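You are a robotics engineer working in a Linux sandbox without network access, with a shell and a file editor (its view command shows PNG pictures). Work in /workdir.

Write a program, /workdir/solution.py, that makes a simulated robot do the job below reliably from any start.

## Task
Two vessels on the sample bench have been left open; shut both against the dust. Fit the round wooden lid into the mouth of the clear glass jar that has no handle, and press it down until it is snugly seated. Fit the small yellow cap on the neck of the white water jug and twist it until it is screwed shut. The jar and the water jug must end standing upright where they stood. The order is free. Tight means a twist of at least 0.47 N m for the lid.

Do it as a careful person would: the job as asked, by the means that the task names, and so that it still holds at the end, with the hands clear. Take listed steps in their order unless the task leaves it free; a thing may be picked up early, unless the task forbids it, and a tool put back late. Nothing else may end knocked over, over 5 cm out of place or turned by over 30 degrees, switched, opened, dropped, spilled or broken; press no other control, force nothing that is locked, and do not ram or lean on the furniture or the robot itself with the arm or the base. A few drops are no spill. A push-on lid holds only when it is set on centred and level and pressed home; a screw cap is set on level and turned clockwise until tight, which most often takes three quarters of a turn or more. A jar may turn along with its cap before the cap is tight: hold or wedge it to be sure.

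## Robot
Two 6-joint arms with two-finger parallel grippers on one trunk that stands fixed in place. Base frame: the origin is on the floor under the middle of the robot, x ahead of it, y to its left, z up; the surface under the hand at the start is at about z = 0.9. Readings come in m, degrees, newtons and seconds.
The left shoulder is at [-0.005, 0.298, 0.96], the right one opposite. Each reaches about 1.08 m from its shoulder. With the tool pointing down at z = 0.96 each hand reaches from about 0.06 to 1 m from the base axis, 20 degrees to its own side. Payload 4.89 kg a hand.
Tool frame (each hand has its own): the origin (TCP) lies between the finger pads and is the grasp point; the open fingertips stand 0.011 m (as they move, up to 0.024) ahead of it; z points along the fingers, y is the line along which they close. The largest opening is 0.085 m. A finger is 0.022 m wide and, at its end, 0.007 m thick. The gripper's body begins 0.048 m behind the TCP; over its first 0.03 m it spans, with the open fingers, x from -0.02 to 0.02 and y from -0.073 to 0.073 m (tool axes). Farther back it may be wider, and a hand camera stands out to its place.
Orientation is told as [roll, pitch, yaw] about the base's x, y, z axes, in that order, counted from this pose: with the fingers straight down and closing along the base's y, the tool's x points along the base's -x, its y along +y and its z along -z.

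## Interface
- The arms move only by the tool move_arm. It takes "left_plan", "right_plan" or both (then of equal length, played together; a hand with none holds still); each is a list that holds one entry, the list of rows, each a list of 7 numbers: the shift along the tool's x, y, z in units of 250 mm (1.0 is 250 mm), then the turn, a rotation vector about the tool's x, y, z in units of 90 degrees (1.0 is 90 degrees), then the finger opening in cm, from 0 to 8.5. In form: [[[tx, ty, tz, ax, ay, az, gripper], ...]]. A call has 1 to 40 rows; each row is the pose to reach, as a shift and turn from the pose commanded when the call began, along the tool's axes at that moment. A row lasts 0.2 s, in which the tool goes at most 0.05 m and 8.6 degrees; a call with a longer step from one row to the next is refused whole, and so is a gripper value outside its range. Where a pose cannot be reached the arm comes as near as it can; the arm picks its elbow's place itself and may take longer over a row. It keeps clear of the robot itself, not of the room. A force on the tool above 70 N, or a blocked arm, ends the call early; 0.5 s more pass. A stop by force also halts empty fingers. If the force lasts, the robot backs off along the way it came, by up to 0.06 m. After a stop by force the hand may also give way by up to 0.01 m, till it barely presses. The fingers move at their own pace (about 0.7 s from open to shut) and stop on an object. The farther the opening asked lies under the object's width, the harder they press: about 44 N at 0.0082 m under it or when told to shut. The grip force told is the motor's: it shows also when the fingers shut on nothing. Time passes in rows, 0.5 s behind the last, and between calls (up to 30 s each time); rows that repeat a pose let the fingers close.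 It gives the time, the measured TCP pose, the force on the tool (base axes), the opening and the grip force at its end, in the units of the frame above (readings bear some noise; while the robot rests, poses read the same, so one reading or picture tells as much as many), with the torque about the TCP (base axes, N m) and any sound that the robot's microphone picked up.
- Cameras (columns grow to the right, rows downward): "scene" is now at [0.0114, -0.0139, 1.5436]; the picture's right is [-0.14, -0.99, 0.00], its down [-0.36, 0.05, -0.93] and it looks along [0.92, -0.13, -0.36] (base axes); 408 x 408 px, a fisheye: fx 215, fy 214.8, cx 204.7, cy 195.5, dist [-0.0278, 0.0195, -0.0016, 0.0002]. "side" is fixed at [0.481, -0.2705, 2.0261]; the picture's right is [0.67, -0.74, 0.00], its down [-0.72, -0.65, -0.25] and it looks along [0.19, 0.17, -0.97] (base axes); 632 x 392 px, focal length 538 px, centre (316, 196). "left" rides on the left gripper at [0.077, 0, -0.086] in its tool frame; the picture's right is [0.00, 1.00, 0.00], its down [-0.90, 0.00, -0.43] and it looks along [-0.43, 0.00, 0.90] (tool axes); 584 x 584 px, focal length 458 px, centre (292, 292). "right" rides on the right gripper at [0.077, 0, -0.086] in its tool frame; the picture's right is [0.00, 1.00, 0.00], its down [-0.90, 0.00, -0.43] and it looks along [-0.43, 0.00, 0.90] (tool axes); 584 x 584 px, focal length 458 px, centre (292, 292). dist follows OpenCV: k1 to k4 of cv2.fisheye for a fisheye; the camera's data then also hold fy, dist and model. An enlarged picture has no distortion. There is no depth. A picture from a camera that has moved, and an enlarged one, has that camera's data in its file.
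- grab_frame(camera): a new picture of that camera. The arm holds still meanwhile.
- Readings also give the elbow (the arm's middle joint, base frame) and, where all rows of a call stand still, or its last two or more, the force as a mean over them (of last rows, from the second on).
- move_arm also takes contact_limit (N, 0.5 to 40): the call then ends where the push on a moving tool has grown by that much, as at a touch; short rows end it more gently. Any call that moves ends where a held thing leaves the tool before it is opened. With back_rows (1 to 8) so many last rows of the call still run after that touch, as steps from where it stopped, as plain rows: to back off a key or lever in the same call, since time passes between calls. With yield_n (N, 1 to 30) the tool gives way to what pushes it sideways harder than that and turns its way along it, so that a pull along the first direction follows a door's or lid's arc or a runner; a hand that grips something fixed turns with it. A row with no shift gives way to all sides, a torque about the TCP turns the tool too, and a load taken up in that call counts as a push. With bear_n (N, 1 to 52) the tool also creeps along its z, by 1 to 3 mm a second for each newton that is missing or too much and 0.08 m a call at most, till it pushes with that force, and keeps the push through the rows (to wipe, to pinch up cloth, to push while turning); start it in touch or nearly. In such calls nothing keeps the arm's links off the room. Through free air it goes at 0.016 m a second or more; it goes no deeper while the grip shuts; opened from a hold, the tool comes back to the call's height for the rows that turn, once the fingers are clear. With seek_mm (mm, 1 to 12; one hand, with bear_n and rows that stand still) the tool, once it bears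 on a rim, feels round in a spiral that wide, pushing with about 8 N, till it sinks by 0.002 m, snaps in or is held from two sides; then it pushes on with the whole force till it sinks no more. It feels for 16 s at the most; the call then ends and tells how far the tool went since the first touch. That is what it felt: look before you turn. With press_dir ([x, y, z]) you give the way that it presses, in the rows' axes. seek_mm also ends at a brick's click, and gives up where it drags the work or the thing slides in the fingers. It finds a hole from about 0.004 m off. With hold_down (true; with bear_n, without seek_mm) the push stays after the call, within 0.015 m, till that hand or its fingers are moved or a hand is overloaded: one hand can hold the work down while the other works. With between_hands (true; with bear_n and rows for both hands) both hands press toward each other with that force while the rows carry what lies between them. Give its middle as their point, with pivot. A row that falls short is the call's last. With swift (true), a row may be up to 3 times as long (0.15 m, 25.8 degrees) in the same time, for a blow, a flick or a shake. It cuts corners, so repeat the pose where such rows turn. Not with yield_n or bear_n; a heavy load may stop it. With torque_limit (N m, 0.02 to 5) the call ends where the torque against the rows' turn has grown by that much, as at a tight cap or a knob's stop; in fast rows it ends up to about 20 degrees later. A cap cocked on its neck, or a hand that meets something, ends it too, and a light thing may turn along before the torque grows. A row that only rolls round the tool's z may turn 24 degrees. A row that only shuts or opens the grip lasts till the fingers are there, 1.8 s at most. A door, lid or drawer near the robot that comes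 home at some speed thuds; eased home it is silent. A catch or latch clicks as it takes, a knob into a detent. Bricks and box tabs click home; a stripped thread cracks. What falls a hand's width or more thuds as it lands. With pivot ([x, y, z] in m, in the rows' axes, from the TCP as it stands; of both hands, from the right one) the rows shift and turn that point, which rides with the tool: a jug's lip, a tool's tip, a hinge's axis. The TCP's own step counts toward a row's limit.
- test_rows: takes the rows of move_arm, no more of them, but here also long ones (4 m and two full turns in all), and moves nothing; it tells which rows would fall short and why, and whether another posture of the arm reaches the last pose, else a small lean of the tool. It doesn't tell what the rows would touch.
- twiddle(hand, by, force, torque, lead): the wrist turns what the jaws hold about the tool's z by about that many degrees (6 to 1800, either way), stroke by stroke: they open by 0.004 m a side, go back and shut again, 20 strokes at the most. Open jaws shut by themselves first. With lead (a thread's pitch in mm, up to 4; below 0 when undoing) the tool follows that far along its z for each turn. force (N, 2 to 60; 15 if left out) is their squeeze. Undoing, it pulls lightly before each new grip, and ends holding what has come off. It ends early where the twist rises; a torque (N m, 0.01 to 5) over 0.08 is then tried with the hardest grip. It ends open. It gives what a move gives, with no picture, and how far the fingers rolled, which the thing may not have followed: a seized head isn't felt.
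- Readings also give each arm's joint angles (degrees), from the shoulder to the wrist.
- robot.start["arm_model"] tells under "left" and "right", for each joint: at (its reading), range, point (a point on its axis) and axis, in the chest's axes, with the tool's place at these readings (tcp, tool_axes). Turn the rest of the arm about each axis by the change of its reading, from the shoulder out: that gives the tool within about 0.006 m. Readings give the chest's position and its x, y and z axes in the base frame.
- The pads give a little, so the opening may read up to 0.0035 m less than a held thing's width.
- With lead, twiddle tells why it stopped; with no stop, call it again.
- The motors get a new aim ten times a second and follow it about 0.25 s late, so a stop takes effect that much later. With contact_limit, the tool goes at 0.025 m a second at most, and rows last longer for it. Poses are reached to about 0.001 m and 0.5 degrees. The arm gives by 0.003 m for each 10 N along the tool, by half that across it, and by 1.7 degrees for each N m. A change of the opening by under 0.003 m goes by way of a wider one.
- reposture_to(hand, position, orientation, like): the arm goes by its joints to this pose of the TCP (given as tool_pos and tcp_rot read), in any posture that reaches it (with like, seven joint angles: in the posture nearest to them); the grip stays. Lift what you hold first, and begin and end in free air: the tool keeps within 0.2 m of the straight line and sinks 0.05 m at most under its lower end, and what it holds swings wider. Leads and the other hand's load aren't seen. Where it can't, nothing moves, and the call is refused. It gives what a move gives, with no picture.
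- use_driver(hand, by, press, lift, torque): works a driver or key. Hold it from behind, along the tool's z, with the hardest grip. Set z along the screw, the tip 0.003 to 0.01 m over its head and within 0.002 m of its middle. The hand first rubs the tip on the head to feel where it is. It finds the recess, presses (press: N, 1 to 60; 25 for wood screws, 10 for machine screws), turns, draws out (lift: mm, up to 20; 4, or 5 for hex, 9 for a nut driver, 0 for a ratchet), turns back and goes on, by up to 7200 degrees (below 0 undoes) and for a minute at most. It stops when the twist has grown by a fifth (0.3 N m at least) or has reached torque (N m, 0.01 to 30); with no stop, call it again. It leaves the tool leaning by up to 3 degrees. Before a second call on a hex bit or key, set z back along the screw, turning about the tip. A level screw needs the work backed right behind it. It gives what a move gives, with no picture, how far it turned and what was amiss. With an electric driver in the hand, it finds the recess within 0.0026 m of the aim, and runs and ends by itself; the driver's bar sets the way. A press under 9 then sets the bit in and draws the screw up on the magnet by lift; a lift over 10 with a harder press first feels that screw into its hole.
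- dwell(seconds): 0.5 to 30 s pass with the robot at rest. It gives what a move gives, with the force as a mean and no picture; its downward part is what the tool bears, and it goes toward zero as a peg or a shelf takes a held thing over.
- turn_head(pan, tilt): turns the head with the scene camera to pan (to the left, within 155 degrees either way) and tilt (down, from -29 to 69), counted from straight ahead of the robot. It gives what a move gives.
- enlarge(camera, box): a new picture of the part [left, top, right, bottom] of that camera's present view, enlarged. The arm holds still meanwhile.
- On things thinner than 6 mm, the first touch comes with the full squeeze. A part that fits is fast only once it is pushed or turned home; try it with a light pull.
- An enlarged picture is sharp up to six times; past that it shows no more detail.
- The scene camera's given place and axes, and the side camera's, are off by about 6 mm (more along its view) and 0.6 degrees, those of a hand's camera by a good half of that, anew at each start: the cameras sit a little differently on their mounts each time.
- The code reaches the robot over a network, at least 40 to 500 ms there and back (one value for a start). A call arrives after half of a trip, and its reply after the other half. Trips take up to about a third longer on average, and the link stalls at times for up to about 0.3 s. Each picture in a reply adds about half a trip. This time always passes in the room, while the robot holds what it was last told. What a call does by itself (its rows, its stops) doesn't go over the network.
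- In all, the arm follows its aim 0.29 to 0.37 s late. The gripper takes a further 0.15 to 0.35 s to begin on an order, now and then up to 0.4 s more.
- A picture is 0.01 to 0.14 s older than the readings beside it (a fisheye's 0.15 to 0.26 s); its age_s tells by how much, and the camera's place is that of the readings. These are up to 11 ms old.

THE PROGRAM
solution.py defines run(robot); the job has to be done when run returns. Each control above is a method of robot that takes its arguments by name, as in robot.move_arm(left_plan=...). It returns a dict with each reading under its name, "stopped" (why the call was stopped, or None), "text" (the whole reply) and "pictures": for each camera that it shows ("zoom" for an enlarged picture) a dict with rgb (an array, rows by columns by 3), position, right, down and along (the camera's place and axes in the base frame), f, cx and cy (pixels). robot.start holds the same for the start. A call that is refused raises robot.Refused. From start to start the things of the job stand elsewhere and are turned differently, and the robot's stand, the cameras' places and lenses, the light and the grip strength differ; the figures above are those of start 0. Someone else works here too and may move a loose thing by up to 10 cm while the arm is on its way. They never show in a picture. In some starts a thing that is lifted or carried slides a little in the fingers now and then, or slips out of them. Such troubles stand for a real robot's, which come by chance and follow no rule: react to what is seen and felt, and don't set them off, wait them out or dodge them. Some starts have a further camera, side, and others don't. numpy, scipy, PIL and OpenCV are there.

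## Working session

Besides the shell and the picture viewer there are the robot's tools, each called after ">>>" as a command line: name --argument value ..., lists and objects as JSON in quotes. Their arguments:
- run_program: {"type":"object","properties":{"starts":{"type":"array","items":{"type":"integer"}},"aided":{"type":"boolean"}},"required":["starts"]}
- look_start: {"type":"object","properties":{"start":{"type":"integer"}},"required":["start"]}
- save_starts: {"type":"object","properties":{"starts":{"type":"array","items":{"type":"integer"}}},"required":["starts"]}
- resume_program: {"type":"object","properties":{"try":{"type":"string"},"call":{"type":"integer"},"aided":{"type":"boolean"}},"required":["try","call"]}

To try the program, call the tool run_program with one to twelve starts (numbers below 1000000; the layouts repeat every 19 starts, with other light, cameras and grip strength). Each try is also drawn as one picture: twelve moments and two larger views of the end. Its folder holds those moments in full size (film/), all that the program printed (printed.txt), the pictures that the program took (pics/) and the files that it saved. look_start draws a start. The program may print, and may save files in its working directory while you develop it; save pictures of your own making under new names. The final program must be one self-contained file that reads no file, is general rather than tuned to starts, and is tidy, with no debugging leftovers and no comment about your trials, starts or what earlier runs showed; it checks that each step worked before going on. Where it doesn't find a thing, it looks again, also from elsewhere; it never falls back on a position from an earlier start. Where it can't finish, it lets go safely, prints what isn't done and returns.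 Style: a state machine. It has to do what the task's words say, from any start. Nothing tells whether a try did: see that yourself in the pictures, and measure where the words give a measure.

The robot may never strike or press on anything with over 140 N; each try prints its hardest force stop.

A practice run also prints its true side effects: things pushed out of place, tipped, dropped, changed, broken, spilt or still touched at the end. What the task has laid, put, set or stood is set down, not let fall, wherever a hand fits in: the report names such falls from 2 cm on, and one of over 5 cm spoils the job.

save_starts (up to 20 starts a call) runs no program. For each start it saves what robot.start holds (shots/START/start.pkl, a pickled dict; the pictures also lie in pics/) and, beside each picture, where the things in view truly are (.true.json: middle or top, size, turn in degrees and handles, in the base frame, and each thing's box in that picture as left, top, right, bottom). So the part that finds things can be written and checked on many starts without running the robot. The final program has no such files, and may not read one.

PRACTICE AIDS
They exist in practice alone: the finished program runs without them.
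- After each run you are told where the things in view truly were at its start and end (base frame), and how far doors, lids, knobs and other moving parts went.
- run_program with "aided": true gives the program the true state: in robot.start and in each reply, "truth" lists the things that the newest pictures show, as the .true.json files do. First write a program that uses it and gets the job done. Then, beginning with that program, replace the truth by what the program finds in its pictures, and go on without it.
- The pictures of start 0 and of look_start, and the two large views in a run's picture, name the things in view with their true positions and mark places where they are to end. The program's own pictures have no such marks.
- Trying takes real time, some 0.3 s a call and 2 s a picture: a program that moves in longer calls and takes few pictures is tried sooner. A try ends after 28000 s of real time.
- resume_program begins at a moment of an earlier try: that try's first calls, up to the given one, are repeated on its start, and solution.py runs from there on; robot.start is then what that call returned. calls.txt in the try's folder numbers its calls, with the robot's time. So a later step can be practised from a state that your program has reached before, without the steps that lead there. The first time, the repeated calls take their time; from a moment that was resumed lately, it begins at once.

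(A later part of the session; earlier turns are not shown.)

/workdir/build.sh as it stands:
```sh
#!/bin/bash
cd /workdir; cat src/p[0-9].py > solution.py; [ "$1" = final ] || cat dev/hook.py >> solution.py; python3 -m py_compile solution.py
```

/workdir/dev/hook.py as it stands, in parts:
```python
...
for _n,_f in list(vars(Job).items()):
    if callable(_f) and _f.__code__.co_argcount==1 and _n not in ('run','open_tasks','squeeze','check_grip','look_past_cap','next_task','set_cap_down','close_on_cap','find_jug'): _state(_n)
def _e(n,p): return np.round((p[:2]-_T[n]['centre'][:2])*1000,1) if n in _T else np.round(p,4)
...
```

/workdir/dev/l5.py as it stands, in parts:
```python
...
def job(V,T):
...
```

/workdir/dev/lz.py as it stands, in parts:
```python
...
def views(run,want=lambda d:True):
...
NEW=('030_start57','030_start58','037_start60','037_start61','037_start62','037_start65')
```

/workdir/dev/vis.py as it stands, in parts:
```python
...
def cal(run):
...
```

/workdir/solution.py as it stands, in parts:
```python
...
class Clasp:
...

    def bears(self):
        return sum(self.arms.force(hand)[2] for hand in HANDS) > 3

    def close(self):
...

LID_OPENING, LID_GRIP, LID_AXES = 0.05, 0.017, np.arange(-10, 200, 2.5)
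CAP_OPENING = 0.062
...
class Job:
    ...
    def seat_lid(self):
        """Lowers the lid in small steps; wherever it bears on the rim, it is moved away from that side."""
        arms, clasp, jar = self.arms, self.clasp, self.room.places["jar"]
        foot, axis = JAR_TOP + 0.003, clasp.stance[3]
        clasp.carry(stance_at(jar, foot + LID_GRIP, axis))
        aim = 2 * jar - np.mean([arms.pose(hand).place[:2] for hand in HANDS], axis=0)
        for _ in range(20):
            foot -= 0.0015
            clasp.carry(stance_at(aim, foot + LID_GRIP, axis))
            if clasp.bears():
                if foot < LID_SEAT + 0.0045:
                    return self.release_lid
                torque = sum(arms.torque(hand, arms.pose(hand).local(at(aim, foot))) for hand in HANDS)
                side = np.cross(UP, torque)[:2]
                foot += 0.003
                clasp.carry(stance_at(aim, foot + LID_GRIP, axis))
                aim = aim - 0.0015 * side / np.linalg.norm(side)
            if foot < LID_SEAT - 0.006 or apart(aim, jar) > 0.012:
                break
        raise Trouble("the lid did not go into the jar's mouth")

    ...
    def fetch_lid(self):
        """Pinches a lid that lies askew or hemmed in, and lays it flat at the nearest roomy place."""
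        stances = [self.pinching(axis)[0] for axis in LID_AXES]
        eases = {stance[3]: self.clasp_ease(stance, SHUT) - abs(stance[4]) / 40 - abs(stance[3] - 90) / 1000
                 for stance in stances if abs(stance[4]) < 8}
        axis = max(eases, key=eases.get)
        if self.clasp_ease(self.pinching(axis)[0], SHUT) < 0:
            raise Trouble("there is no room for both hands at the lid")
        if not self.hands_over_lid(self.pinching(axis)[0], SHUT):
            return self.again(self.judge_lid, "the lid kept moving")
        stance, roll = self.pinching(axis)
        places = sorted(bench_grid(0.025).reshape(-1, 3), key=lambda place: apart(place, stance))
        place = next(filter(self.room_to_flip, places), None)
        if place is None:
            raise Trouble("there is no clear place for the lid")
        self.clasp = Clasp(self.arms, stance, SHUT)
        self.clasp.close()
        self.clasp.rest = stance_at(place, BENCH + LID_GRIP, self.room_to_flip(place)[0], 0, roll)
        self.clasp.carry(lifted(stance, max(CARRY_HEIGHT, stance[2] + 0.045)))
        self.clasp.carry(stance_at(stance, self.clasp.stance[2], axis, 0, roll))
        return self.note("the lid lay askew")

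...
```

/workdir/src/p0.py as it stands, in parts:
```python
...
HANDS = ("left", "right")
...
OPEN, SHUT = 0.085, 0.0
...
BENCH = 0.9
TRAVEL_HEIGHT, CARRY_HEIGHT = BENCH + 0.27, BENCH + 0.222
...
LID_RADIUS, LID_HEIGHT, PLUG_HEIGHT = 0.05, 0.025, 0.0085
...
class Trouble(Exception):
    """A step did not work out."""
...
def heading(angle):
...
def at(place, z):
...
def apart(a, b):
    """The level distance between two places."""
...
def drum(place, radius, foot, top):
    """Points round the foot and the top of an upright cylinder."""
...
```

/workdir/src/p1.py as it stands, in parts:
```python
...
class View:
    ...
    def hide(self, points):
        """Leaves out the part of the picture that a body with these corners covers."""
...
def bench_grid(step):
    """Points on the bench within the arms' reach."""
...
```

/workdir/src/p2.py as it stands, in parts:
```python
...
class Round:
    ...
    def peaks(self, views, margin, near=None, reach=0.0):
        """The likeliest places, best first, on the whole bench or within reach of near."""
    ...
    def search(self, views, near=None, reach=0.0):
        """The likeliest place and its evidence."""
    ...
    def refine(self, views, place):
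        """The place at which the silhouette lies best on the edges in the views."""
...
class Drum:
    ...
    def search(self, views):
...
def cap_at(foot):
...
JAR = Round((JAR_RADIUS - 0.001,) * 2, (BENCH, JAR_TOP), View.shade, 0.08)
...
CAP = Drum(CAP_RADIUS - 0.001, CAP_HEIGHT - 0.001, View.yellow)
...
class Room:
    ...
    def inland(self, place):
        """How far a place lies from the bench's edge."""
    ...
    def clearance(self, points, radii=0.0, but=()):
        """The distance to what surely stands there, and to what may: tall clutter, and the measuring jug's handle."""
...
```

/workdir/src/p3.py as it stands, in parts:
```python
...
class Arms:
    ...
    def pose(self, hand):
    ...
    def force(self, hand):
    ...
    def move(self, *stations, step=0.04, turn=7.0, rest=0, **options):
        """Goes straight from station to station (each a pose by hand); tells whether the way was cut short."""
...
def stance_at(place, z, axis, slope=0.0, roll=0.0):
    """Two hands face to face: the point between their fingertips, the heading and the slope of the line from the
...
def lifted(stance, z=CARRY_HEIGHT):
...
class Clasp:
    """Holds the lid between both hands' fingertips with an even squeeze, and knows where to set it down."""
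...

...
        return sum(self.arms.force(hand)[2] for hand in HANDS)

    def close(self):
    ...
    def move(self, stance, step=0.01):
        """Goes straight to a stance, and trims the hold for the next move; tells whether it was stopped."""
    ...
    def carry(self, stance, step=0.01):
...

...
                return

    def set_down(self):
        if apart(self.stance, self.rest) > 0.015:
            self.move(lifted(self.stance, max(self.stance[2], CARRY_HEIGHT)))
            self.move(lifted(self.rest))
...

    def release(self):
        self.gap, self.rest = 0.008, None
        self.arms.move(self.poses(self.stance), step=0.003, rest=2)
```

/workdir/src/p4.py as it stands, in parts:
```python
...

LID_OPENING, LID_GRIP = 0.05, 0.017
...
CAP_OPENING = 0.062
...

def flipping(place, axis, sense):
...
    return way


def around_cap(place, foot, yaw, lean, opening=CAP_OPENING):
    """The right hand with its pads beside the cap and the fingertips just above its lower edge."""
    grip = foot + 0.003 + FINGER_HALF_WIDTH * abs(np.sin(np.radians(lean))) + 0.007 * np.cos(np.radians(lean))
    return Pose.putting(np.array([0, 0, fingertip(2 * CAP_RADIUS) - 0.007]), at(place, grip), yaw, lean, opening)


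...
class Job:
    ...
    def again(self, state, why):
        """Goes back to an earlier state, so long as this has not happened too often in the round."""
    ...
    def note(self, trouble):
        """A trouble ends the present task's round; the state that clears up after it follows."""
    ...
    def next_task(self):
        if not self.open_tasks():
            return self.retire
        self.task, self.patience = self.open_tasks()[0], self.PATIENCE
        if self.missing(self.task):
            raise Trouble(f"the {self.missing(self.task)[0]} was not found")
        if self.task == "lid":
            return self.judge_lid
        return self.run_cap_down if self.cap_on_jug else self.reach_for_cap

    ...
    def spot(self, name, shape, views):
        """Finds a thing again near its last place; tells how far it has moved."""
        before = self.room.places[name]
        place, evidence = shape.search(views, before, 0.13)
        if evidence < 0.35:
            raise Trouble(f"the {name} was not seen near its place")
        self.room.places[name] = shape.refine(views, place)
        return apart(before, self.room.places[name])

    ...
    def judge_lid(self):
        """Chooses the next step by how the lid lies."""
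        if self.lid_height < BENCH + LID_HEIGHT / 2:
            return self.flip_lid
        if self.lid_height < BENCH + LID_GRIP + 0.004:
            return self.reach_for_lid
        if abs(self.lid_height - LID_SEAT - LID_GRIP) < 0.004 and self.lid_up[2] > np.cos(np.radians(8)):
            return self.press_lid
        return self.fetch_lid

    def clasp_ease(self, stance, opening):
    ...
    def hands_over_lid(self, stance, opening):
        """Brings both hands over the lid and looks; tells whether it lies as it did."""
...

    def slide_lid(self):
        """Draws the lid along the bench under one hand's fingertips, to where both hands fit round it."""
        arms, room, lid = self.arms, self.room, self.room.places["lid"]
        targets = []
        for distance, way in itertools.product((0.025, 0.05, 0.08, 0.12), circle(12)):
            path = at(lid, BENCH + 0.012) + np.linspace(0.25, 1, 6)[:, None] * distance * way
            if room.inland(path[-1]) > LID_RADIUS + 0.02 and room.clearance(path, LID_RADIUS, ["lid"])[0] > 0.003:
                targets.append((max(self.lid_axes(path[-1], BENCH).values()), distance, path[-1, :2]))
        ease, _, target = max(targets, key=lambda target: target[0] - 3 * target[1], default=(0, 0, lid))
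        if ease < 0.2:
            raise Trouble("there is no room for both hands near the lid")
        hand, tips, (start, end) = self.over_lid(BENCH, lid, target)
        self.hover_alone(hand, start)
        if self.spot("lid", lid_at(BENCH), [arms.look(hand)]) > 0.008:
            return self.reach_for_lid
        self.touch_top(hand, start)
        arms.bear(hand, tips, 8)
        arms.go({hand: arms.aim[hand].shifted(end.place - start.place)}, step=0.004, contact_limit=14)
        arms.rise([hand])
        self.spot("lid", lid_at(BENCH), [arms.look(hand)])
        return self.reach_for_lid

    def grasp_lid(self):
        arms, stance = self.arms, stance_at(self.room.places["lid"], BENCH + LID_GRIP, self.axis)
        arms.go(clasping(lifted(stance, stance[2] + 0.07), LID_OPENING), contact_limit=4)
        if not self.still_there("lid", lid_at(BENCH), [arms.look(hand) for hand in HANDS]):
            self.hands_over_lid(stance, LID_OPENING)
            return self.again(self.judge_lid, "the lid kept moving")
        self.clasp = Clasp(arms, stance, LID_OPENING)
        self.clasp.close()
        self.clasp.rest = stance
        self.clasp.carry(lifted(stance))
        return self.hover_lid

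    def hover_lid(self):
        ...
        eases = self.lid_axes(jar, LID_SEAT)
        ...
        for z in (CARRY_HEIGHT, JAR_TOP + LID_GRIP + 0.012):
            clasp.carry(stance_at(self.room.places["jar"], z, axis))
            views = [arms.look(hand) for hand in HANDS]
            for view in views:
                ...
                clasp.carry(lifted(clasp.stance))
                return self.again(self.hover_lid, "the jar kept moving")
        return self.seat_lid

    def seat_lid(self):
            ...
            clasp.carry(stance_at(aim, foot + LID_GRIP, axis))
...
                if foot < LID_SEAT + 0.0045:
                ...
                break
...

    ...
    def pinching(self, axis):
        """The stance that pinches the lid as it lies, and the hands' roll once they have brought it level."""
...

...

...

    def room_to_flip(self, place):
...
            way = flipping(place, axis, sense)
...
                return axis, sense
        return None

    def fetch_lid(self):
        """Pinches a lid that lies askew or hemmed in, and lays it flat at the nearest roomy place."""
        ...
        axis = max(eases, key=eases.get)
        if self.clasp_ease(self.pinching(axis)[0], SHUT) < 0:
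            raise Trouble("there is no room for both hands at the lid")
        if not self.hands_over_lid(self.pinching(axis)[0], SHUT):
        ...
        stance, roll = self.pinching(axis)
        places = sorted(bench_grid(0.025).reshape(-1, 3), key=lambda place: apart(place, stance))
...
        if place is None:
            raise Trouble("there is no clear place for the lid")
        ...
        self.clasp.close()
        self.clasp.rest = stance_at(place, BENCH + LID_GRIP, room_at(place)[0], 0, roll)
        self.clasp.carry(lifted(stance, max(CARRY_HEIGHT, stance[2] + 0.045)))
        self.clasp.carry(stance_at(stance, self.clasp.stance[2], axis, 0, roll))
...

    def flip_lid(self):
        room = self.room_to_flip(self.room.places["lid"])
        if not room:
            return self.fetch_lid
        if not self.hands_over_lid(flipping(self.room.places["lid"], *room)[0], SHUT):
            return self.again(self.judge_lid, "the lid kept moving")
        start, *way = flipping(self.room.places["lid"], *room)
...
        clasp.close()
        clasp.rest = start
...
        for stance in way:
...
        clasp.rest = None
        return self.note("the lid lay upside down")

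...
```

```bash
cd /workdir; python3 - <<'E'
s=open('src/p4.py').read()
def cut(a,b,new):
    global s
    i=s.index(a); j=s.index(b,i); s=s[:i]+new+s[j:]
cut('def flipping','def around_cap','''def flipping(place, axis, sense):
    """The stance that pinches an upturned lid, and those that roll it, once tilted, over its edge on the bench."""
    corners = np.array([(0.05, 0.014), (0.05, -0.0025), (0.046, -0.011)])
    way, rolled = [stance_at(place, BENCH + 0.014, axis, 0, -30 * sense)], at(place, 0)
    for turn in range(60, 181, 10):
        height = (corners @ heading(turn)[1::-1]).max()
        way.append(stance_at(rolled, BENCH + height, axis, 0, sense * np.interp(turn, (100, 170), (30, 0))))
        rolled = rolled + sense * height * np.radians(10) * heading(axis - 90)
    return way


''')
cut('    def room_to_flip','    def fetch_lid','''    def fits_lid(self, place):
        return (self.room.inland(place) > 0.06
                and self.room.clearance(at(place, BENCH + 0.02)[None], LID_RADIUS, ["lid"])[0] > 0.003)

    def room_to_lay(self, place):
        """An axis along which both hands fit round a lid that is laid at this place, if there is one."""
        axes = CROSS_AXES if self.fits_lid(place) else ()
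        return next(((axis,) for axis in axes
                     if self.clasp_ease(stance_at(place, BENCH + LID_GRIP, axis), LID_OPENING) > 0.7), None)

    def room_to_flip(self, place):
        """An axis and a sense in which the lid can be turned over from this place, if there are any."""
        for axis, sense in itertools.product(CROSS_AXES if self.fits_lid(place) else (), (1, -1)):
            way = flipping(place, axis, sense)
            if (self.fits_lid(way[6]) and self.fits_lid(way[-1])
                    and all(self.clasp_ease(way[k], SHUT) > 0.2 for k in (0, 1, 5, 9, 13))):
                return axis, sense
        return None

''')
s=s.replace('''        place = next(filter(self.room_to_flip, places), None)
''','''        room_at = self.room_to_flip if self.lid_height < BENCH + LID_HEIGHT / 2 else self.room_to_lay
        place = next(filter(room_at, places), None)
''').replace('self.room_to_flip(place)[0], 0, roll)','room_at(place)[0], 0, roll)')
s=s.replace('''LID_OPENING, LID_GRIP, LID_AXES = 0.05, 0.017, np.arange(-10, 200, 2.5)''','''LID_OPENING, LID_GRIP = 0.05, 0.017
LID_AXES, CROSS_AXES = np.arange(-10, 200, 2.5), sorted(range(0, 181, 15), key=lambda axis: abs(axis - 90))''')
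cut('''        start, *way = flipping''','''        return self.note("the lid lay upside down")''','''        start, *way = flipping(self.room.places["lid"], *room)
        clasp = self.clasp = Clasp(self.arms, start, SHUT)
        clasp.close()
        clasp.rest = start
        clasp.carry(lifted(start, BENCH + 0.065))
        clasp.carry(lifted(way[0], BENCH + 0.065))
        clasp.lower(way[0])
        sunk = way[0][2] - clasp.stance[2]
        for stance in way:
            sunk += np.clip(0.00018 * ((14 if stance[2] > BENCH + 0.04 else 5) - clasp.load()), -0.002, 0.002)
            clasp.carry(lifted(stance, max(stance[2] - sunk, BENCH + 0.008)), step=0.004)
        clasp.rest = None
''')
s=s.replace('if clasp.bears():','if clasp.load() > 3:')
open('src/p4.py','w').write(s)
s=open('src/p3.py').read()
s=s.replace('''    def bears(self):
        return sum(self.arms.force(hand)[2] for hand in HANDS) > 3
''','''    def load(self):
        """How hard the lid bears on what is under it."""
        return sum(self.arms.force(hand)[2] for hand in HANDS)
''')
cut('    def set_down','    def release','''    def lower(self, stance):
        """Goes down in small steps, from a little above a stance, till the lid bears."""
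        for z in stance[2] + np.arange(0.008, -0.011, -0.002):
            if self.move(lifted(stance, z)) or self.load() > 3:
                return

    def set_down(self):
        if apart(self.stance, self.rest) > 0.015:
            self.move(lifted(self.stance, max(self.stance[2], CARRY_HEIGHT)))
            self.move(lifted(self.rest))
        self.lower(self.rest)

''')
open('src/p3.py','w').write(s)
E
cd dev; cat > l9.py <<'E'
from l5 import *
for run in RUNS[int(sys.argv[1]):19:2]:
    V,T=cal(run); j=job(V[:8],T); r=j.room; r.places['measuring jug']+=(-0.0065,0.017); t=time.time()
    G=bench_grid(0.025).reshape(-1,3); F=[(p,j.room_to_flip(p)) for p in G]; F=[(round(p[0],2),round(p[1],2),*f) for p,f in F if f]; t1=time.time()-t
    print(int(run[-2:])%19,'flip',len(F),'lay',sum(bool(j.room_to_lay(p)) for p in G),[tuple(map(float,f)) for f in F[:2]],'%.0fs'%t1,flush=True)
E
(OMP_NUM_THREADS=1 python3 l9.py 0 > /tmp/a.txt & OMP_NUM_THREADS=1 python3 l9.py 1 > /tmp/b.txt; wait); cat /tmp/a.txt /tmp/b.txt | sort -n
```

```text
0 flip 0 lay 39 [] 4s
1 flip 0 lay 51 [] 8s
2 flip 0 lay 22 [] 4s
3 flip 0 lay 5 [] 5s
4 flip 29 lay 101 [(0.39, -0.03, 0.0, -1.0), (0.39, -0.01, 165.0, 1.0)] 7s
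5 flip 0 lay 12 [] 4s
6 flip 0 lay 29 [] 6s
7 flip 0 lay 50 [] 5s
8 flip 2 lay 35 [(0.44, 0.19, 30.0, 1.0), (0.46, 0.19, 30.0, 1.0)] 7s
9 flip 0 lay 43 [] 6s
10 flip 0 lay 6 [] 5s
11 flip 2 lay 85 [(0.44, -0.36, 105.0, 1.0), (0.46, -0.41, 120.0, 1.0)] 8s
12 flip 0 lay 49 [] 4s
13 flip 0 lay 19 [] 6s
14 flip 0 lay 63 [] 6s
15 flip 0 lay 30 [] 5s
16 flip 0 lay 36 [] 5s
17 flip 0 lay 39 [] 5s
18 flip 0 lay 34 [] 5s
```

```bash
cd /workdir; python3 - <<'E'
s=open('src/p4.py').read()
def cut(a,b,new):
    global s
    i=s.index(a); j=s.index(b,i); s=s[:i]+new+s[j:]
cut('def flipping','def around_cap','''def rolling_over(place, axis, roll):
    """The stances that roll an upturned lid, held tilted by the hands' roll, over its edge from this place on."""
    corners = np.array([(0.05, 0.014), (0.05, -0.0025), (0.046, -0.011)])
    way, rolled = [], at(place, 0)
    for turn in range(FLIP_TILT, 181, 10):
        height = (corners @ heading(turn)[1::-1]).max()
        way.append(stance_at(rolled, BENCH + height, axis, 0, np.interp(turn, (80, 130), (roll, 0))))
        rolled = rolled + np.sign(roll) * height * np.radians(10) * heading(axis - 90)
    return way


''')
s=s.replace('LID_OPENING, LID_GRIP = 0.05, 0.017','LID_OPENING, LID_GRIP, FLIP_TILT = 0.05, 0.017, 60')
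cut('    def fits_lid','    def fetch_lid','''    def fits_lid(self, place):
        return (self.room.inland(place) > 0.045
                and self.room.clearance(at(place, BENCH + 0.02)[None], LID_RADIUS, ["lid"])[0] > 0.003)

    def lid_spots(self):
        """Places and axes at which the lid could be laid, the nearest first."""
        places = sorted(bench_grid(0.025).reshape(-1, 3), key=lambda place: apart(place, self.room.places["lid"]))
        return itertools.product(filter(self.fits_lid, places), CROSS_AXES)

    def landing(self, roll):
        """The nearest way to roll the lid over, if there is one."""
        ways = (rolling_over(place, axis, roll) for place, axis in self.lid_spots())
        return next((way for way in ways if all(self.fits_lid(stance) for stance in way[::6])
                     and all(self.clasp_ease(stance, SHUT) > 0.1 for stance in way[::3])), None)

''')
cut('''        places = sorted(bench_grid(0.025).reshape(-1, 3), key=lambda place: apart(place, stance))''','''        self.clasp.carry(lifted(stance, max(CARRY''','''        rests = (stance_at(place, BENCH + LID_GRIP, axis, 0, roll) for place, axis in self.lid_spots())
        rest = next((rest for rest in rests if apart(rest, stance) > 0.05 and self.clasp_ease(rest, LID_OPENING) > 0.5), None)
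        if rest is None:
            raise Trouble("there is no clear place for the lid")
        self.clasp = Clasp(self.arms, stance, SHUT)
        self.clasp.close()
        self.clasp.rest = rest
''')
cut('    def flip_lid','''        clasp.lower(way[0])''','''    def flip_lid(self):
        """Pinches the upturned lid with the hands rolled one way, rolls them the other way, and lets it roll over."""
        for roll in (30, -30, 45, -45, 15, -15, 0.1, -0.1):
            starts = [stance_at(self.room.places["lid"], BENCH + 0.014, axis, 0, -roll) for axis in LID_AXES]
            start = max(starts, key=lambda stance: self.clasp_ease(stance, SHUT))
            way = self.clasp_ease(start, SHUT) > 0.1 and self.landing(np.sign(roll) * FLIP_TILT - roll)
            if way:
                break
        else:
            return self.fetch_lid
        if not self.hands_over_lid(start, SHUT):
            return self.again(self.judge_lid, "the lid kept moving")
        start[:2] = self.room.places["lid"]
        clasp = self.clasp = Clasp(self.arms, start, SHUT)
        clasp.close()
        clasp.rest = start
        for stance in (lifted(start), lifted(way[0], CARRY_HEIGHT + 0.03)):
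            clasp.carry(stance)
''')
open('src/p4.py','w').write(s)
E
cd dev; cat > l9.py <<'E'
from l5 import *
for run in RUNS[int(sys.argv[1]):19:2]:
    V,T=cal(run); j=job(V[:8],T); r=j.room; r.places['measuring jug']+=(-0.0065,0.017); t=time.time()
    L={k:j.landing(k) for k in (15,-15,30,-30,45,-45,60,-60)}; t1=time.time()-t
    rng=np.random.default_rng(1); G=[p for p in bench_grid(0.025).reshape(-1,3) if j.fits_lid(p) and apart(p,r.places['jar'])<0.25]; n=[0,0,0]
    for p in rng.permutation(G)[:12]:
        E={roll:max(j.clasp_ease(stance_at(p,BENCH+0.014,ax,0,-roll),SHUT) for ax in LID_AXES[::2]) for roll in (30,-30,45,-45,15,-15,0.1,-0.1)}
        ok=any(e>0.1 and L[round(np.sign(k)*60-k)] for k,e in E.items()); n[0 if ok else 1 if E[0.1]>0 else 2]+=1
    print(int(run[-2:])%19,[k for k in L if L[k]],'flip/fetch/stuck',n,'%.0fs'%t1,flush=True)
E
(OMP_NUM_THREADS=1 python3 l9.py 0 > /tmp/a.txt & OMP_NUM_THREADS=1 python3 l9.py 1 > /tmp/b.txt; wait); cat /tmp/a.txt /tmp/b.txt | sort -n
```

```text
0 [15, -15, 30, -30, 45, -45, 60] flip/fetch/stuck [11, 0, 1] 6s
1 [15, -15, 30, -30, 45, -45, 60] flip/fetch/stuck [11, 0, 1] 8s
2 [15, -15, 30, -30, 45, -45, 60, -60] flip/fetch/stuck [11, 0, 1] 5s
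3 [15, -15, -30] flip/fetch/stuck [3, 6, 3] 18s
4 [15, -15, 30, -30, 45, -45, 60, -60] flip/fetch/stuck [11, 0, 1] 3s
5 [-15, -30, -45] flip/fetch/stuck [6, 1, 5] 13s
6 [15, -15, 30, -30, 45, -45, -60] flip/fetch/stuck [11, 1, 0] 10s
7 [15, -15, 30, -30, 45, -45, 60] flip/fetch/stuck [12, 0, 0] 7s
8 [15, -15, 30, -30, 45, -45, 60, -60] flip/fetch/stuck [9, 0, 3] 2s
9 [15, -15, 30, -30, 45, -45, 60, -60] flip/fetch/stuck [11, 1, 0] 2s
10 [15, -15, -30, -45, -60] flip/fetch/stuck [10, 0, 2] 10s
11 [15, -15, 30, -30, 45, -45, 60, -60] flip/fetch/stuck [12, 0, 0] 6s
12 [15, -15, 30, -30, 45, -45, 60, -60] flip/fetch/stuck [12, 0, 0] 2s
13 [15, -15, 30, -30, 45] flip/fetch/stuck [12, 0, 0] 17s
14 [15, -15, 30, -30, 45, -45, 60, -60] flip/fetch/stuck [12, 0, 0] 2s
15 [15, -15, 30, -30, 45, -45, 60, -60] flip/fetch/stuck [10, 1, 1] 2s
16 [15, -15, 30, -30, 45, -45, 60] flip/fetch/stuck [12, 0, 0] 6s
17 [15, -15, 30, -30, 45, -45, 60] flip/fetch/stuck [10, 0, 2] 7s
18 [15, -15, 30, -30, 45, -45, 60] flip/fetch/stuck [10, 1, 1] 6s
```

```bash
cd /workdir; python3 - <<'E'
s=open('src/p4.py').read()
def cut(a,b,new):
    global s
    i=s.index(a); j=s.index(b,i); s=s[:i]+new+s[j:]
cut('        for roll in (30, -30','            if way:','''        for roll, sense in itertools.product((30, 45, 15, 0), (1, -1)):
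            starts = [stance_at(self.room.places["lid"], BENCH + 0.014, axis, 0, -sense * roll) for axis in LID_AXES]
            start = max(starts, key=lambda stance: self.clasp_ease(stance, SHUT) - abs(stance[3] - 90) / 1000)
            way = self.clasp_ease(start, SHUT) > 0.1 and self.landing(sense * (FLIP_TILT - roll))
''')
s=s.replace('''        for stance in (lifted(start), lifted(way[0], CARRY_HEIGHT + 0.03)):
            clasp.carry(stance)
''','''        for stance in (start, way[0]):
            clasp.carry(lifted(stance, CARRY_HEIGHT + 0.03))
''')
s=s.replace('''        if self.clasp_ease(self.pinching(axis)[0], SHUT) < 0:
            raise Trouble("there is no room for both hands at the lid")''','''        if self.clasp_ease(self.pinching(axis)[0], SHUT) < 0:
            return self.again(self.slide_lid, "there is no room for both hands at the lid")''')
i=s.index('    def slide_lid'); j=s.index('    def grasp_lid')
s=s[:i]+s[i:j].replace('return self.reach_for_lid','return self.judge_lid')+s[j:]
open('src/p4.py','w').write(s)
E
./build.sh; echo "ONLY='lid'" >> solution.py; grep -n "grab_frame" runs/044_start61/calls.txt | sed -n '28,40p' | tr '\n' ';'; sed -n 72,84p runs/044_start61/calls.txt | tr '\n' ';'
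```

```text
87:87 198.3 s grab_frame;89:89 201.0 s grab_frame;92:92 206.8 s grab_frame;104:104 247.3 s grab_frame;111:111 258.7 s grab_frame;113:113 260.9 s grab_frame;115:115 263.6 s grab_frame;117:117 266.3 s grab_frame;119:119 268.9 s grab_frame;121:121 271.6 s grab_frame;123:123 274.1 s grab_frame;125:125 276.6 s grab_frame;127:127 279.0 s grab_frame;72 180.3 s move_arm;73 180.7 s grab_frame;74 182.8 s move_arm;75 183.1 s grab_frame;76 185.3 s move_arm;77 185.6 s grab_frame;78 187.7 s move_arm;79 188.1 s grab_frame;80 190.2 s move_arm;81 190.6 s grab_frame;82 192.7 s move_arm;83 193.0 s grab_frame;84 195.2 s move_arm;
```

```bash
cd /workdir; sed -n 88,96p runs/044_start61/calls.txt | tr '\n' ';'
```

```text
88 200.7 s move_arm;89 201.0 s grab_frame;90 203.7 s move_arm;91 206.5 s move_arm;92 206.8 s grab_frame;93 211.9 s move_arm;94 214.0 s move_arm;95 219.9 s move_arm;96 228.4 s move_arm;
```

>>> resume_program --try "044_start61" --call 92 --aided true

```text
start 61: the program ran to its end; ended at 478 s after 108 calls; force stops 0; side effects: none; picture: runs/045_start61/film.png
truly, at the start (base frame, m): sample jar middle [0.634, 0.173, 0.982], turned 170.0 degrees; deionised water jug middle [0.704, -0.102, 0.999], turned 76.0 degrees; sample scale tare button middle [0.616, 0.41, 0.964], slid to -0.0 (shut 0.0, open 0.002); lid middle [0.44, -0.1, 0.911], turned 90.0 degrees; lid middle [0.48, 0.26, 0.913], turned 90.0 degrees; sponge middle [0.44, 0.4, 0.916]; measuring jug middle [0.615, -0.32, 0.972], turned -70.0 degrees; spray bottle trigger middle [0.88, 0.237, 1.125], turned to -0.0 degrees (shut 0.0, open 20.0); sample scale middle [0.76, 0.47, 1.11], turned -90.0 degrees
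truly, at the end (base frame, m): sample jar middle [0.634, 0.172, 0.982], turned 169.0 degrees; deionised water jug middle [0.704, -0.102, 0.999], turned 76.0 degrees; sponge middle [0.44, 0.4, 0.916]; lid middle [0.634, 0.172, 1.067], turned 25.0 degrees; measuring jug middle [0.615, -0.32, 0.972], turned -70.0 degrees; sample scale tare button middle [0.616, 0.41, 0.964], slid to -0.0 (shut 0.0, open 0.002); lid middle [0.44, -0.1, 0.911], turned 90.0 degrees
truly, parts that move: sample scale tare button slides from 0 (shut) to 2 (open) mm: -0 at the start, -0 to -0 on the way, -0 at the end; spray bottle trigger turns from 0 (shut) to 20 (open) degrees: -0 at the start, -0 to -0 on the way, -0 at the end; left sample bench drawer slides from 0 (shut) to 415 (open) mm: 0 at the start, 0 to 0 on the way, 0 at the end; analyser hood turns from 0 (shut) to 95 (open) degrees: -0 at the start, -0 to -0 on the way, -0 at the end; right sample bench drawer slides from 0 (shut) to 415 (open) mm: 0 at the start, 0 to 0 on the way, 0 at the end
survey#0 find_things#9 judge_lid#14 flip_lid#14 lid_spots#14 
TROUBLE the lid lay upside down
let_go#46 survey#48 find_things#58 judge_lid#63 reach_for_lid#63 grasp_lid#66 hover_lid#76 seat_lid#82 release_lid#92    #93 heard: snap
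   #93 stopped in row 5 (right hand): the held thing left the tool; the commanded pose is now the measured one
press_lid#94 (top -1.6)
retire#105 The jar is shut.
twists [] cpu 24
```

```bash
cd /workdir; sed -i "s/'set_cap_down',/'set_cap_down','lid_spots',/" dev/hook.py; ./build.sh; echo "ONLY='lid'" >> solution.py
```

```text
(no output)
```

>>> resume_program --try "038_start69" --call 31 --aided true

```text
start 69: the program ran to its end; ended at 312 s after 97 calls; force stops 0; side effects: none; picture: runs/046_start69/film.png
truly, at the start (base frame, m): sample jar middle [0.482, -0.007, 0.982], turned 51.0 degrees; deionised water jug middle [0.667, -0.23, 0.999], turned -39.0 degrees; lid middle [0.48, 0.16, 0.913], turned 90.0 degrees; lid middle [0.44, -0.2, 0.911], turned 90.0 degrees; measuring jug middle [0.567, -0.42, 0.972], turned -70.0 degrees; sponge middle [0.44, 0.3, 0.916]
truly, at the end (base frame, m): sample jar middle [0.482, -0.008, 0.982], turned 51.0 degrees; deionised water jug middle [0.667, -0.23, 0.999], turned -39.0 degrees; sponge middle [0.44, 0.3, 0.916]; measuring jug middle [0.567, -0.42, 0.972], turned -70.0 degrees; lid middle [0.44, -0.2, 0.911], turned 90.0 degrees; lid middle [0.482, -0.008, 1.067], turned -139.0 degrees
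truly, parts that move: spray bottle trigger turns from 0 (shut) to 20 (open) degrees: -0 at the start, -0 to -0 on the way, -0 at the end; left sample bench drawer slides from 0 (shut) to 415 (open) mm: 0 at the start, 0 to 0 on the way, 0 at the end; sample scale tare button slides from 0 (shut) to 2 (open) mm: -0 at the start, -0 to -0 on the way, -0 at the end
survey#0 find_things#9 judge_lid#14 fetch_lid#14 
TROUBLE the lid lay askew
let_go#25 survey#37 find_things#46 judge_lid#51 reach_for_lid#51 grasp_lid#54 hover_lid#65 seat_lid#71    #81 heard: snap
release_lid#81    #82 stopped in row 6 (left hand): the held thing left the tool; the commanded pose is now the measured one
press_lid#83 (top -1.5)
retire#94 The jar is shut.
twists [] cpu 27
```

>>> resume_program --try "037_start61" --call 88 --aided true

```text
start 61: the program ran to its end; ended at 603 s after 153 calls; force stops 0; side effects: none; picture: runs/047_start61/film.png
truly, at the start (base frame, m): sample jar middle [0.634, 0.173, 0.982], turned 170.0 degrees; deionised water jug middle [0.704, -0.102, 0.999], turned 76.0 degrees; sample scale tare button middle [0.616, 0.41, 0.964], slid to -0.0 (shut 0.0, open 0.002); lid middle [0.44, -0.1, 0.911], turned 90.0 degrees; lid middle [0.48, 0.26, 0.913], turned 90.0 degrees; sponge middle [0.44, 0.4, 0.916]; measuring jug middle [0.615, -0.32, 0.972], turned -70.0 degrees; spray bottle trigger middle [0.88, 0.237, 1.125], turned to -0.0 degrees (shut 0.0, open 20.0); sample scale middle [0.76, 0.47, 1.11], turned -90.0 degrees
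truly, at the end (base frame, m): sample jar middle [0.634, 0.173, 0.982], turned 170.0 degrees; deionised water jug middle [0.704, -0.102, 0.999], turned 76.0 degrees; sponge middle [0.44, 0.4, 0.916]; lid middle [0.632, 0.173, 1.068], turned 36.0 degrees; measuring jug middle [0.615, -0.32, 0.972], turned -70.0 degrees; sample scale tare button middle [0.616, 0.41, 0.964], slid to -0.0 (shut 0.0, open 0.002); lid middle [0.44, -0.1, 0.911], turned 90.0 degrees
truly, parts that move: sample scale tare button slides from 0 (shut) to 2 (open) mm: -0 at the start, -0 to -0 on the way, -0 at the end; spray bottle trigger turns from 0 (shut) to 20 (open) degrees: -0 at the start, -0 to -0 on the way, -0 at the end; left sample bench drawer slides from 0 (shut) to 415 (open) mm: 0 at the start, 0 to 0 on the way, 0 at the end; analyser hood turns from 0 (shut) to 95 (open) degrees: -0 at the start, -0 to -0 on the way, -0 at the end; bottom left reference sample cabinet drawer slides from 0 (shut) to 125 (open) mm: 0 at the start, 0 to 0 on the way, 0 at the end; right sample bench drawer slides from 0 (shut) to 415 (open) mm: 0 at the start, 0 to 0 on the way, 0 at the end
survey#0 find_things#10 judge_lid#15 flip_lid#15 
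TROUBLE the lid lay upside down
let_go#47 survey#49 find_things#59 judge_lid#64 reach_for_lid#64 grasp_lid#67 hover_lid#77 
AGAIN the jar kept moving
hover_lid#84 
TROUBLE there is no room for both hands at the jar
let_go#84    #92 stopped in row 6 (right hand): the held thing left the tool; the commanded pose is now the measured one
survey#93 find_things#102 judge_lid#107 reach_for_lid#107 grasp_lid#110 hover_lid#119 seat_lid#125 release_lid#137    #138 heard: snap
press_lid#139 (top -0.5)
retire#150 The jar is shut.
twists [] cpu 37
```

```bash
cd /workdir; grep -n "look\|drum\|spot\|search\|==\|AGAIN" runs/047_start61/log.txt | sed -E 's/, /,/g; s/ jug \[[^]]*\] y[-0-9.]+ t[0-9]+//; s/ cap \[[^]]*\] y[-0-9.]+ t[0-9]+//' | cut -c1-150 | sed -n '2,4p;8,22p;48,72p'; sed -n 84,90p runs/037_start61/calls.txt | tr '\n' ';'
```

```text
4:  #3 look left jar [0.634,0.173,0.982] y170.0 t0 lid [0.53,0.185,0.913] y34.0 t180
5:  #4 look right jar [0.634,0.173,0.982] y170.0 t0 lid [0.53,0.185,0.913] y34.0 t180
7:  #6 look left jar [0.634,0.173,0.982] y170.0 t0 lid [0.53,0.185,0.913] y34.0 t180
12:== find_things #10
13:   search shade 0.900 [0.6337 0.1744] 0.61
14:   search shade 0.900 [ 0.6087 -0.3057] 0.64
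15:   search yellow 0.900 [ 0.44   -0.0993] 0.72
16:   drum lid_colour 0.81 [0.5304 0.185  0.9089] tilt 0.5 dir 120
19:  #13 look right jar [0.634,0.173,0.982] y170.0 t0 lid [0.53,0.185,0.913] y34.0 t180
21:  #15 look right jar [0.634,0.173,0.982] y170.0 t0 lid [0.53,0.185,0.913] y34.0 t180
22:   search yellow 1.081 [0.7693 0.0067] 0.05
23:   search hollow 1.086 [ 0.7017 -0.102 ] 0.91
24:== judge_lid #15
25:== flip_lid #15
27:  #17 look left jar [0.634,0.173,0.982] y170.0 t0 lid [0.53,0.185,0.913] y34.0 t180
28:  #18 look right jar [0.634,0.173,0.982] y170.0 t0 lid [0.53,0.185,0.913] y34.0 t180
29:   drum lid_colour 0.93 [0.5297 0.185  0.909 ] tilt 0.1 dir -11
86:== let_go #47
123:   search lid_colour 0.908 [0.485  0.0277] 0.56
136:== hover_lid #77
139:  #79 look left jar [0.634,0.173,0.982] y170.0 t0 lid [0.635,0.172,1.117] y36.0 t2
140:  #80 look right jar [0.634,0.173,0.982] y170.0 t0 lid [0.635,0.172,1.117] y36.0 t2
141:   search shade 0.900 [0.632  0.1733] 0.56
142:   spot jar moved 2.3 err [-1.6  0.1]
145:  #82 look left jar [0.634,0.173,0.982] y170.0 t0 lid [0.634,0.172,1.089] y36.0 t1
146:  #83 look right jar [0.634,0.173,0.982] y170.0 t0 lid [0.634,0.172,1.089] y36.0 t1
147:   search shade 0.900 [0.7027 0.267 ] 0.53
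148:   spot jar moved 117.2 err [68.2 94.2]
152:AGAIN the jar kept moving
153:== hover_lid #84
156:== let_go #84
174:== survey #93
176:  #95 look left jar [0.634,0.173,0.982] y170.0 t0 lid [0.485,0.027,0.913] y37.0 t0
177:  #96 look right jar [0.634,0.173,0.982] y170.0 t0 lid [0.485,0.027,0.913] y37.0 t0
179:  #98 look left jar [0.634,0.173,0.982] y170.0 t0 lid [0.485,0.027,0.913] y37.0 t0
180:  #99 look right jar [0.634,0.173,0.982] y170.0 t0 lid [0.485,0.027,0.913] y37.0 t0
182:  #101 look left jar [0.634,0.173,0.982] y170.0 t0 lid [0.485,0.027,0.913] y37.0 t0
183:  #102 look right jar [0.634,0.173,0.982] y170.0 t0 lid [0.485,0.027,0.913] y37.0 t0
184:== find_things #102
185:   search shade 0.900 [0.633 0.174] 0.70
186:   search shade 0.900 [ 0.6093 -0.305 ] 0.67
187:   search yellow 0.900 [ 0.44 -0.1 ] 0.68
188:   drum lid_colour 0.68 [0.4858 0.0269 0.9162] tilt 3.6 dir -4
84 216.5 s move_arm;85 218.3 s move_arm;86 220.1 s move_arm;87 221.8 s move_arm;88 223.4 s move_arm;89 227.6 s move_arm;90 227.9 s grab_frame;
```

```bash
cd /workdir/dev; cat > m1.py <<'E'
from lz import *
for run in NEW+('038_start63','038_start64','038_start66','038_start67','038_start68','038_start70','038_start79','042_start79','042_start69','045_start61','046_start69','047_start61'):
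    V=list(views(run,lambda d:d['state']=='hover_lid'))[:8]; o=[]
    for a,b in zip(V[::2],V[1::2]):
        L=a.L['lid']['centre']; J=np.array(a.L['jar']['centre'][:2]); mid=(a.pose.place+b.pose.place)/2
        z=mid[2]-0.022
        for v in (a,b): v.hide(drum(mid,LID_RADIUS,z-LID_GRIP,z-LID_GRIP+LID_HEIGHT))
        p,e=JAR.search([a,b],mid,0.004); P,E=JAR.search([a,b],mid,0.13)
        G=JAR.peaks([a,b],0.0024,mid,0.13); G=[g for g in G if apart(g,J)>0.025][:3]; f=max(JAR.search([a,b],g,0.004)[1] for g in G)
        o.append('%s off%.0f loc %.2f best %.2f false %.2f err %.1f'%('hi' if z>1.11 else 'lo',apart(mid,J)*1000,e,E,f,apart(JAR.refine([a,b],P),J)*1000))
    print(run[:3],run[-2:],' | '.join(o))
E
python3 m1.py
```

```text
030 57 hi off0 loc 0.84 best 0.84 false 0.54 err 2.1 | lo off2 loc 0.82 best 0.82 false 0.58 err 2.0
030 58 hi off1 loc 0.75 best 0.75 false 0.52 err 0.5 | lo off68 loc 0.30 best 0.77 false 0.36 err 1.4 | hi off1 loc 0.75 best 0.75 false 0.50 err 0.9 | lo off1 loc 0.74 best 0.74 false 0.57 err 4.4
037 60 
037 61 
037 62 hi off0 loc 0.81 best 0.81 false 0.56 err 1.1 | lo off1 loc 0.81 best 0.81 false 0.55 err 3.8
037 65 hi off2 loc 0.72 best 0.72 false 0.51 err 0.6 | lo off2 loc 0.73 best 0.73 false 0.47 err 0.7
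038 63 hi off0 loc 0.73 best 0.73 false 0.47 err 0.9 | lo off2 loc 0.70 best 0.70 false 0.49 err 0.9 | hi off3 loc 0.72 best 0.73 false 0.47 err 0.7 | lo off1 loc 0.68 best 0.68 false 0.47 err 1.4
038 64 hi off1 loc 0.77 best 0.77 false 0.49 err 1.5 | lo off2 loc 0.76 best 0.76 false 0.54 err 1.1
038 66 hi off2 loc 0.73 best 0.73 false 0.51 err 1.1 | lo off75 loc 0.23 best 0.69 false 0.30 err 0.2 | hi off2 loc 0.86 best 0.86 false 0.48 err 1.2 | lo off2 loc 0.84 best 0.84 false 0.51 err 1.4
038 67 hi off0 loc 0.75 best 0.75 false 0.53 err 3.5 | lo off3 loc 0.76 best 0.76 false 0.52 err 3.6
038 68 hi off1 loc 0.71 best 0.71 false 0.47 err 0.8 | lo off2 loc 0.72 best 0.72 false 0.49 err 1.1
038 70 hi off1 loc 0.81 best 0.81 false 0.47 err 1.3 | lo off2 loc 0.80 best 0.80 false 0.47 err 1.4
038 79 hi off1 loc 0.77 best 0.77 false 0.46 err 1.4 | lo off79 loc 0.14 best 0.67 false 0.42 err 1.2 | hi off1 loc 0.73 best 0.73 false 0.53 err 1.6 | lo off1 loc 0.74 best 0.74 false 0.55 err 2.0
042 79 hi off2 loc 0.75 best 0.75 false 0.45 err 1.1 | lo off2 loc 0.73 best 0.73 false 0.47 err 0.9
042 69 hi off2 loc 0.84 best 0.84 false 0.49 err 0.1 | lo off1 loc 0.82 best 0.82 false 0.50 err 0.3
045 61 hi off2 loc 0.55 best 0.55 false 0.45 err 1.9 | lo off1 loc 0.58 best 0.58 false 0.55 err 1.5
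046 69 hi off0 loc 0.84 best 0.84 false 0.46 err 0.9 | lo off2 loc 0.81 best 0.81 false 0.49 err 0.8
047 61 hi off2 loc 0.56 best 0.56 false 0.48 err 1.6 | lo off1 loc 0.62 best 0.52 false 0.52 err 116.7 | hi off1 loc 0.58 best 0.58 false 0.49 err 1.8 | lo off1 loc 0.61 best 0.61 false 0.51 err 1.5
```

```bash
cd /workdir/dev; cat > m2.py <<'E'
from lz import *
for run in ('030_start57','030_start58','037_start62','037_start65','038_start63','038_start64','038_start66','038_start67','038_start68','038_start70','038_start79','042_start79','042_start69','045_start61'):
    S=list(views(run,lambda d:d['state'] in('start','survey') and int(d['tag'])<11)); V=list(views(run,lambda d:d['state']=='hover_lid'))[-4:]
    J=np.array(V[-1].L['jar']['centre'][:2]); J0=np.array(S[-1].L['jar']['centre'][:2])
    for a,b in zip(V[::2],V[1::2]):
        mid=(a.pose.place+b.pose.place)/2; z=mid[2]-0.022
        for v in (a,b): v.hide(drum(mid,LID_RADIUS,z-LID_GRIP,z-LID_GRIP+LID_HEIGHT))
    f=lambda W,J:(JAR.refine(W,JAR.search(W,J,0.004)[0])-J)*1000
    print(run[:3],run[-2:],'survey',f(S,J0).round(1),'hi',f(V[:2],J).round(1),'lo',f(V[2:],J).round(1),'both',f(V,J).round(1),'all',f(S+V,J).round(1) if apart(J,J0)<0.002 else '')
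E
python3 m2.py
```

```text
030 57 survey [-0.4 -0.4] hi [1.9 1. ] lo [1.9 0.7] both [1.8 0.9] all [-0.1 -0.1]
030 58 survey [-0.3 -0. ] hi [ 0.9 -0.2] lo [ 1.  -0.1] both [ 1.  -0.2] all 
037 62 survey [-0.  -0.6] hi [4.1 0.5] lo [4.  0.6] both [4.  0.6] all [0.3 0.3]
037 65 survey [-0.3  0.4] hi [0.6 0.3] lo [-0.3  0.6] both [0.4 0.2] all [-0.2  0.3]
038 63 survey [0.1 0.3] hi [-0.5 -0.4] lo [ 3.  -0.5] both [-0.6 -0.4] all 
038 64 survey [ 0.4 -0.5] hi [1.  1.1] lo [0.5 1. ] both [0.8 1.1] all [0.3 0.6]
038 66 survey [ 0.3 -0.4] hi [1.2 0. ] lo [1.4 0.4] both [1.3 0.2] all 
038 67 survey [ 0.3 -0.2] hi [3.5 0.3] lo [3.6 0.3] both [3.5 0.3] all [ 0.4 -0. ]
038 68 survey [-0.2 -0.1] hi [0.5 0.6] lo [0.8 0.8] both [0.6 0.7] all [0.  0.4]
038 70 survey [0.6 0.3] hi [1.2 0.5] lo [1.3 0.5] both [1.3 0.5] all [0.7 0.2]
038 79 survey [ 0.  -0.5] hi [2.4 0.2] lo [1.3 0.1] both [1.8 0.2] all 
042 79 survey [-0.1 -0.1] hi [ 1.1 -0.2] lo [ 0.9 -0.1] both [ 1.  -0.2] all [ 0.3 -0.2]
042 69 survey [ 0.1 -0.2] hi [ 0.1 -0. ] lo [0.2 0.3] both [0.1 0.1] all [ 0.2 -0. ]Traceback (most recent call last):
  File "/workdir/dev/m2.py", line 4, in <module>
    J=np.array(V[-1].L['jar']['centre'][:2]); J0=np.array(S[-1].L['jar']['centre'][:2])
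                                                          ~~~~~~~^^^^^^^
KeyError: 'jar'
```

```bash
cd /workdir; python3 - <<'E'
s=open('src/p4.py').read()
def cut(a,b,new):
    global s
    i=s.index(a); j=s.index(b,i); s=s[:i]+new+s[j:]
s=s.replace('''        place, evidence = shape.search(views, before, 0.13)
        if evidence < 0.35:
            raise Trouble(f"the {name} was not seen''','''        near, far = (shape.search(views, before, reach) for reach in (0.004, 0.13))
        place, evidence = near if near[1] > 0.88 * far[1] else far
        if evidence < 0.35:
            raise Trouble(f"the {name} was not seen''')
s=s.replace('''            clasp.carry(stance_at(self.room.places["jar"], z, axis))
''','''            clasp.carry(stance_at(jar, z, axis))
''')
s=s.replace('''                return self.again(self.hover_lid, "the jar kept moving")
        return self.seat_lid''','''                return self.again(self.hover_lid, "the jar kept moving")
            self.room.places["jar"] = jar
        return self.seat_lid''')
open('src/p4.py','w').write(s)
E
sed -n '/# -* the cap/,/def look_past_cap/p' src/p4.py | sed -n '28,125p' >/dev/null; cd dev; cat > m3.py <<'E'
from lz import *
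for run in RUNS:
    V,T=cal(run); e,c,n=CAP.search(V[:8]); p,E=cap_at(BENCH).search(V[:8])
    print(int(run[-2:])%19,'drum %.2f'%e,((c-T['cap']['centre'])*1000).round(1),'tilt %.0f'%np.degrees(np.arccos(n[2])),'round %.2f'%E,((cap_at(BENCH).refine(V[:8],p)-T['cap']['centre'][:2])*1000).round(1))
E
python3 m3.py
```

```text
0 drum 0.92 [-0.   0.2  0.6] tilt 4 round 0.79 [ 0.2 -0.1]
1 drum 0.87 [-0.2  0.2  0.9] tilt 10 round 0.77 [-0.   0.1]
2 drum 0.92 [ 0.  -0.  -0.2] tilt 4 round 0.81 [ 0.  -0.3]
3 drum 0.64 [-0.1  0.  -0.4] tilt 10 round 0.58 [ 0.3 -0.2]
4 drum 0.77 [-0.4  0.2  0.7] tilt 7 round 0.70 [-0.2 -0.2]
5 drum 0.96 [-0.1 -0.3  0.2] tilt 5 round 0.82 [-0.  -0.7]
6 drum 0.79 [ 0.  -0.3  0.2] tilt 5 round 0.71 [ 0.2 -0.4]
7 drum 0.78 [-0.   0.8  1.1] tilt 12 round 0.65 [0.5 0.4]
8 drum 0.76 [-0.6  0.9  1.8] tilt 37 round 0.72 [0.1 0.3]
9 drum 0.84 [-0.1 -0.3  0.4] tilt 10 round 0.74 [ 0.2 -0.2]
10 drum 0.88 [-0.2  0.1  0.5] tilt 8 round 0.77 [ 0.1 -0.1]
11 drum 0.86 [-0.3  0.4  0.5] tilt 5 round 0.77 [-0.   0.2]
12 drum 0.75 [-0.6  0.4  0.4] tilt 12 round 0.68 [-0.3  0.3]
13 drum 0.82 [-0.3 -0.4  0.1] tilt 7 round 0.73 [ 0.1 -0.3]
14 drum 0.76 [ 0.3 -0.   0. ] tilt 4 round 0.66 [0.3 0. ]
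15 drum 0.86 [0.4 0.1 0.7] tilt 4 round 0.73 [ 0.6 -0.2]
16 drum 0.88 [-0.2 -0.2 -0.1] tilt 6 round 0.77 [ 0.  -0.3]
17 drum 0.63 [-0.   0.7  0.2] tilt 43 round 0.63 [-0.  0.]
18 drum 0.68 [-0.4  0.3  1.2] tilt 40 round 0.63 [ 0. -0.]
```

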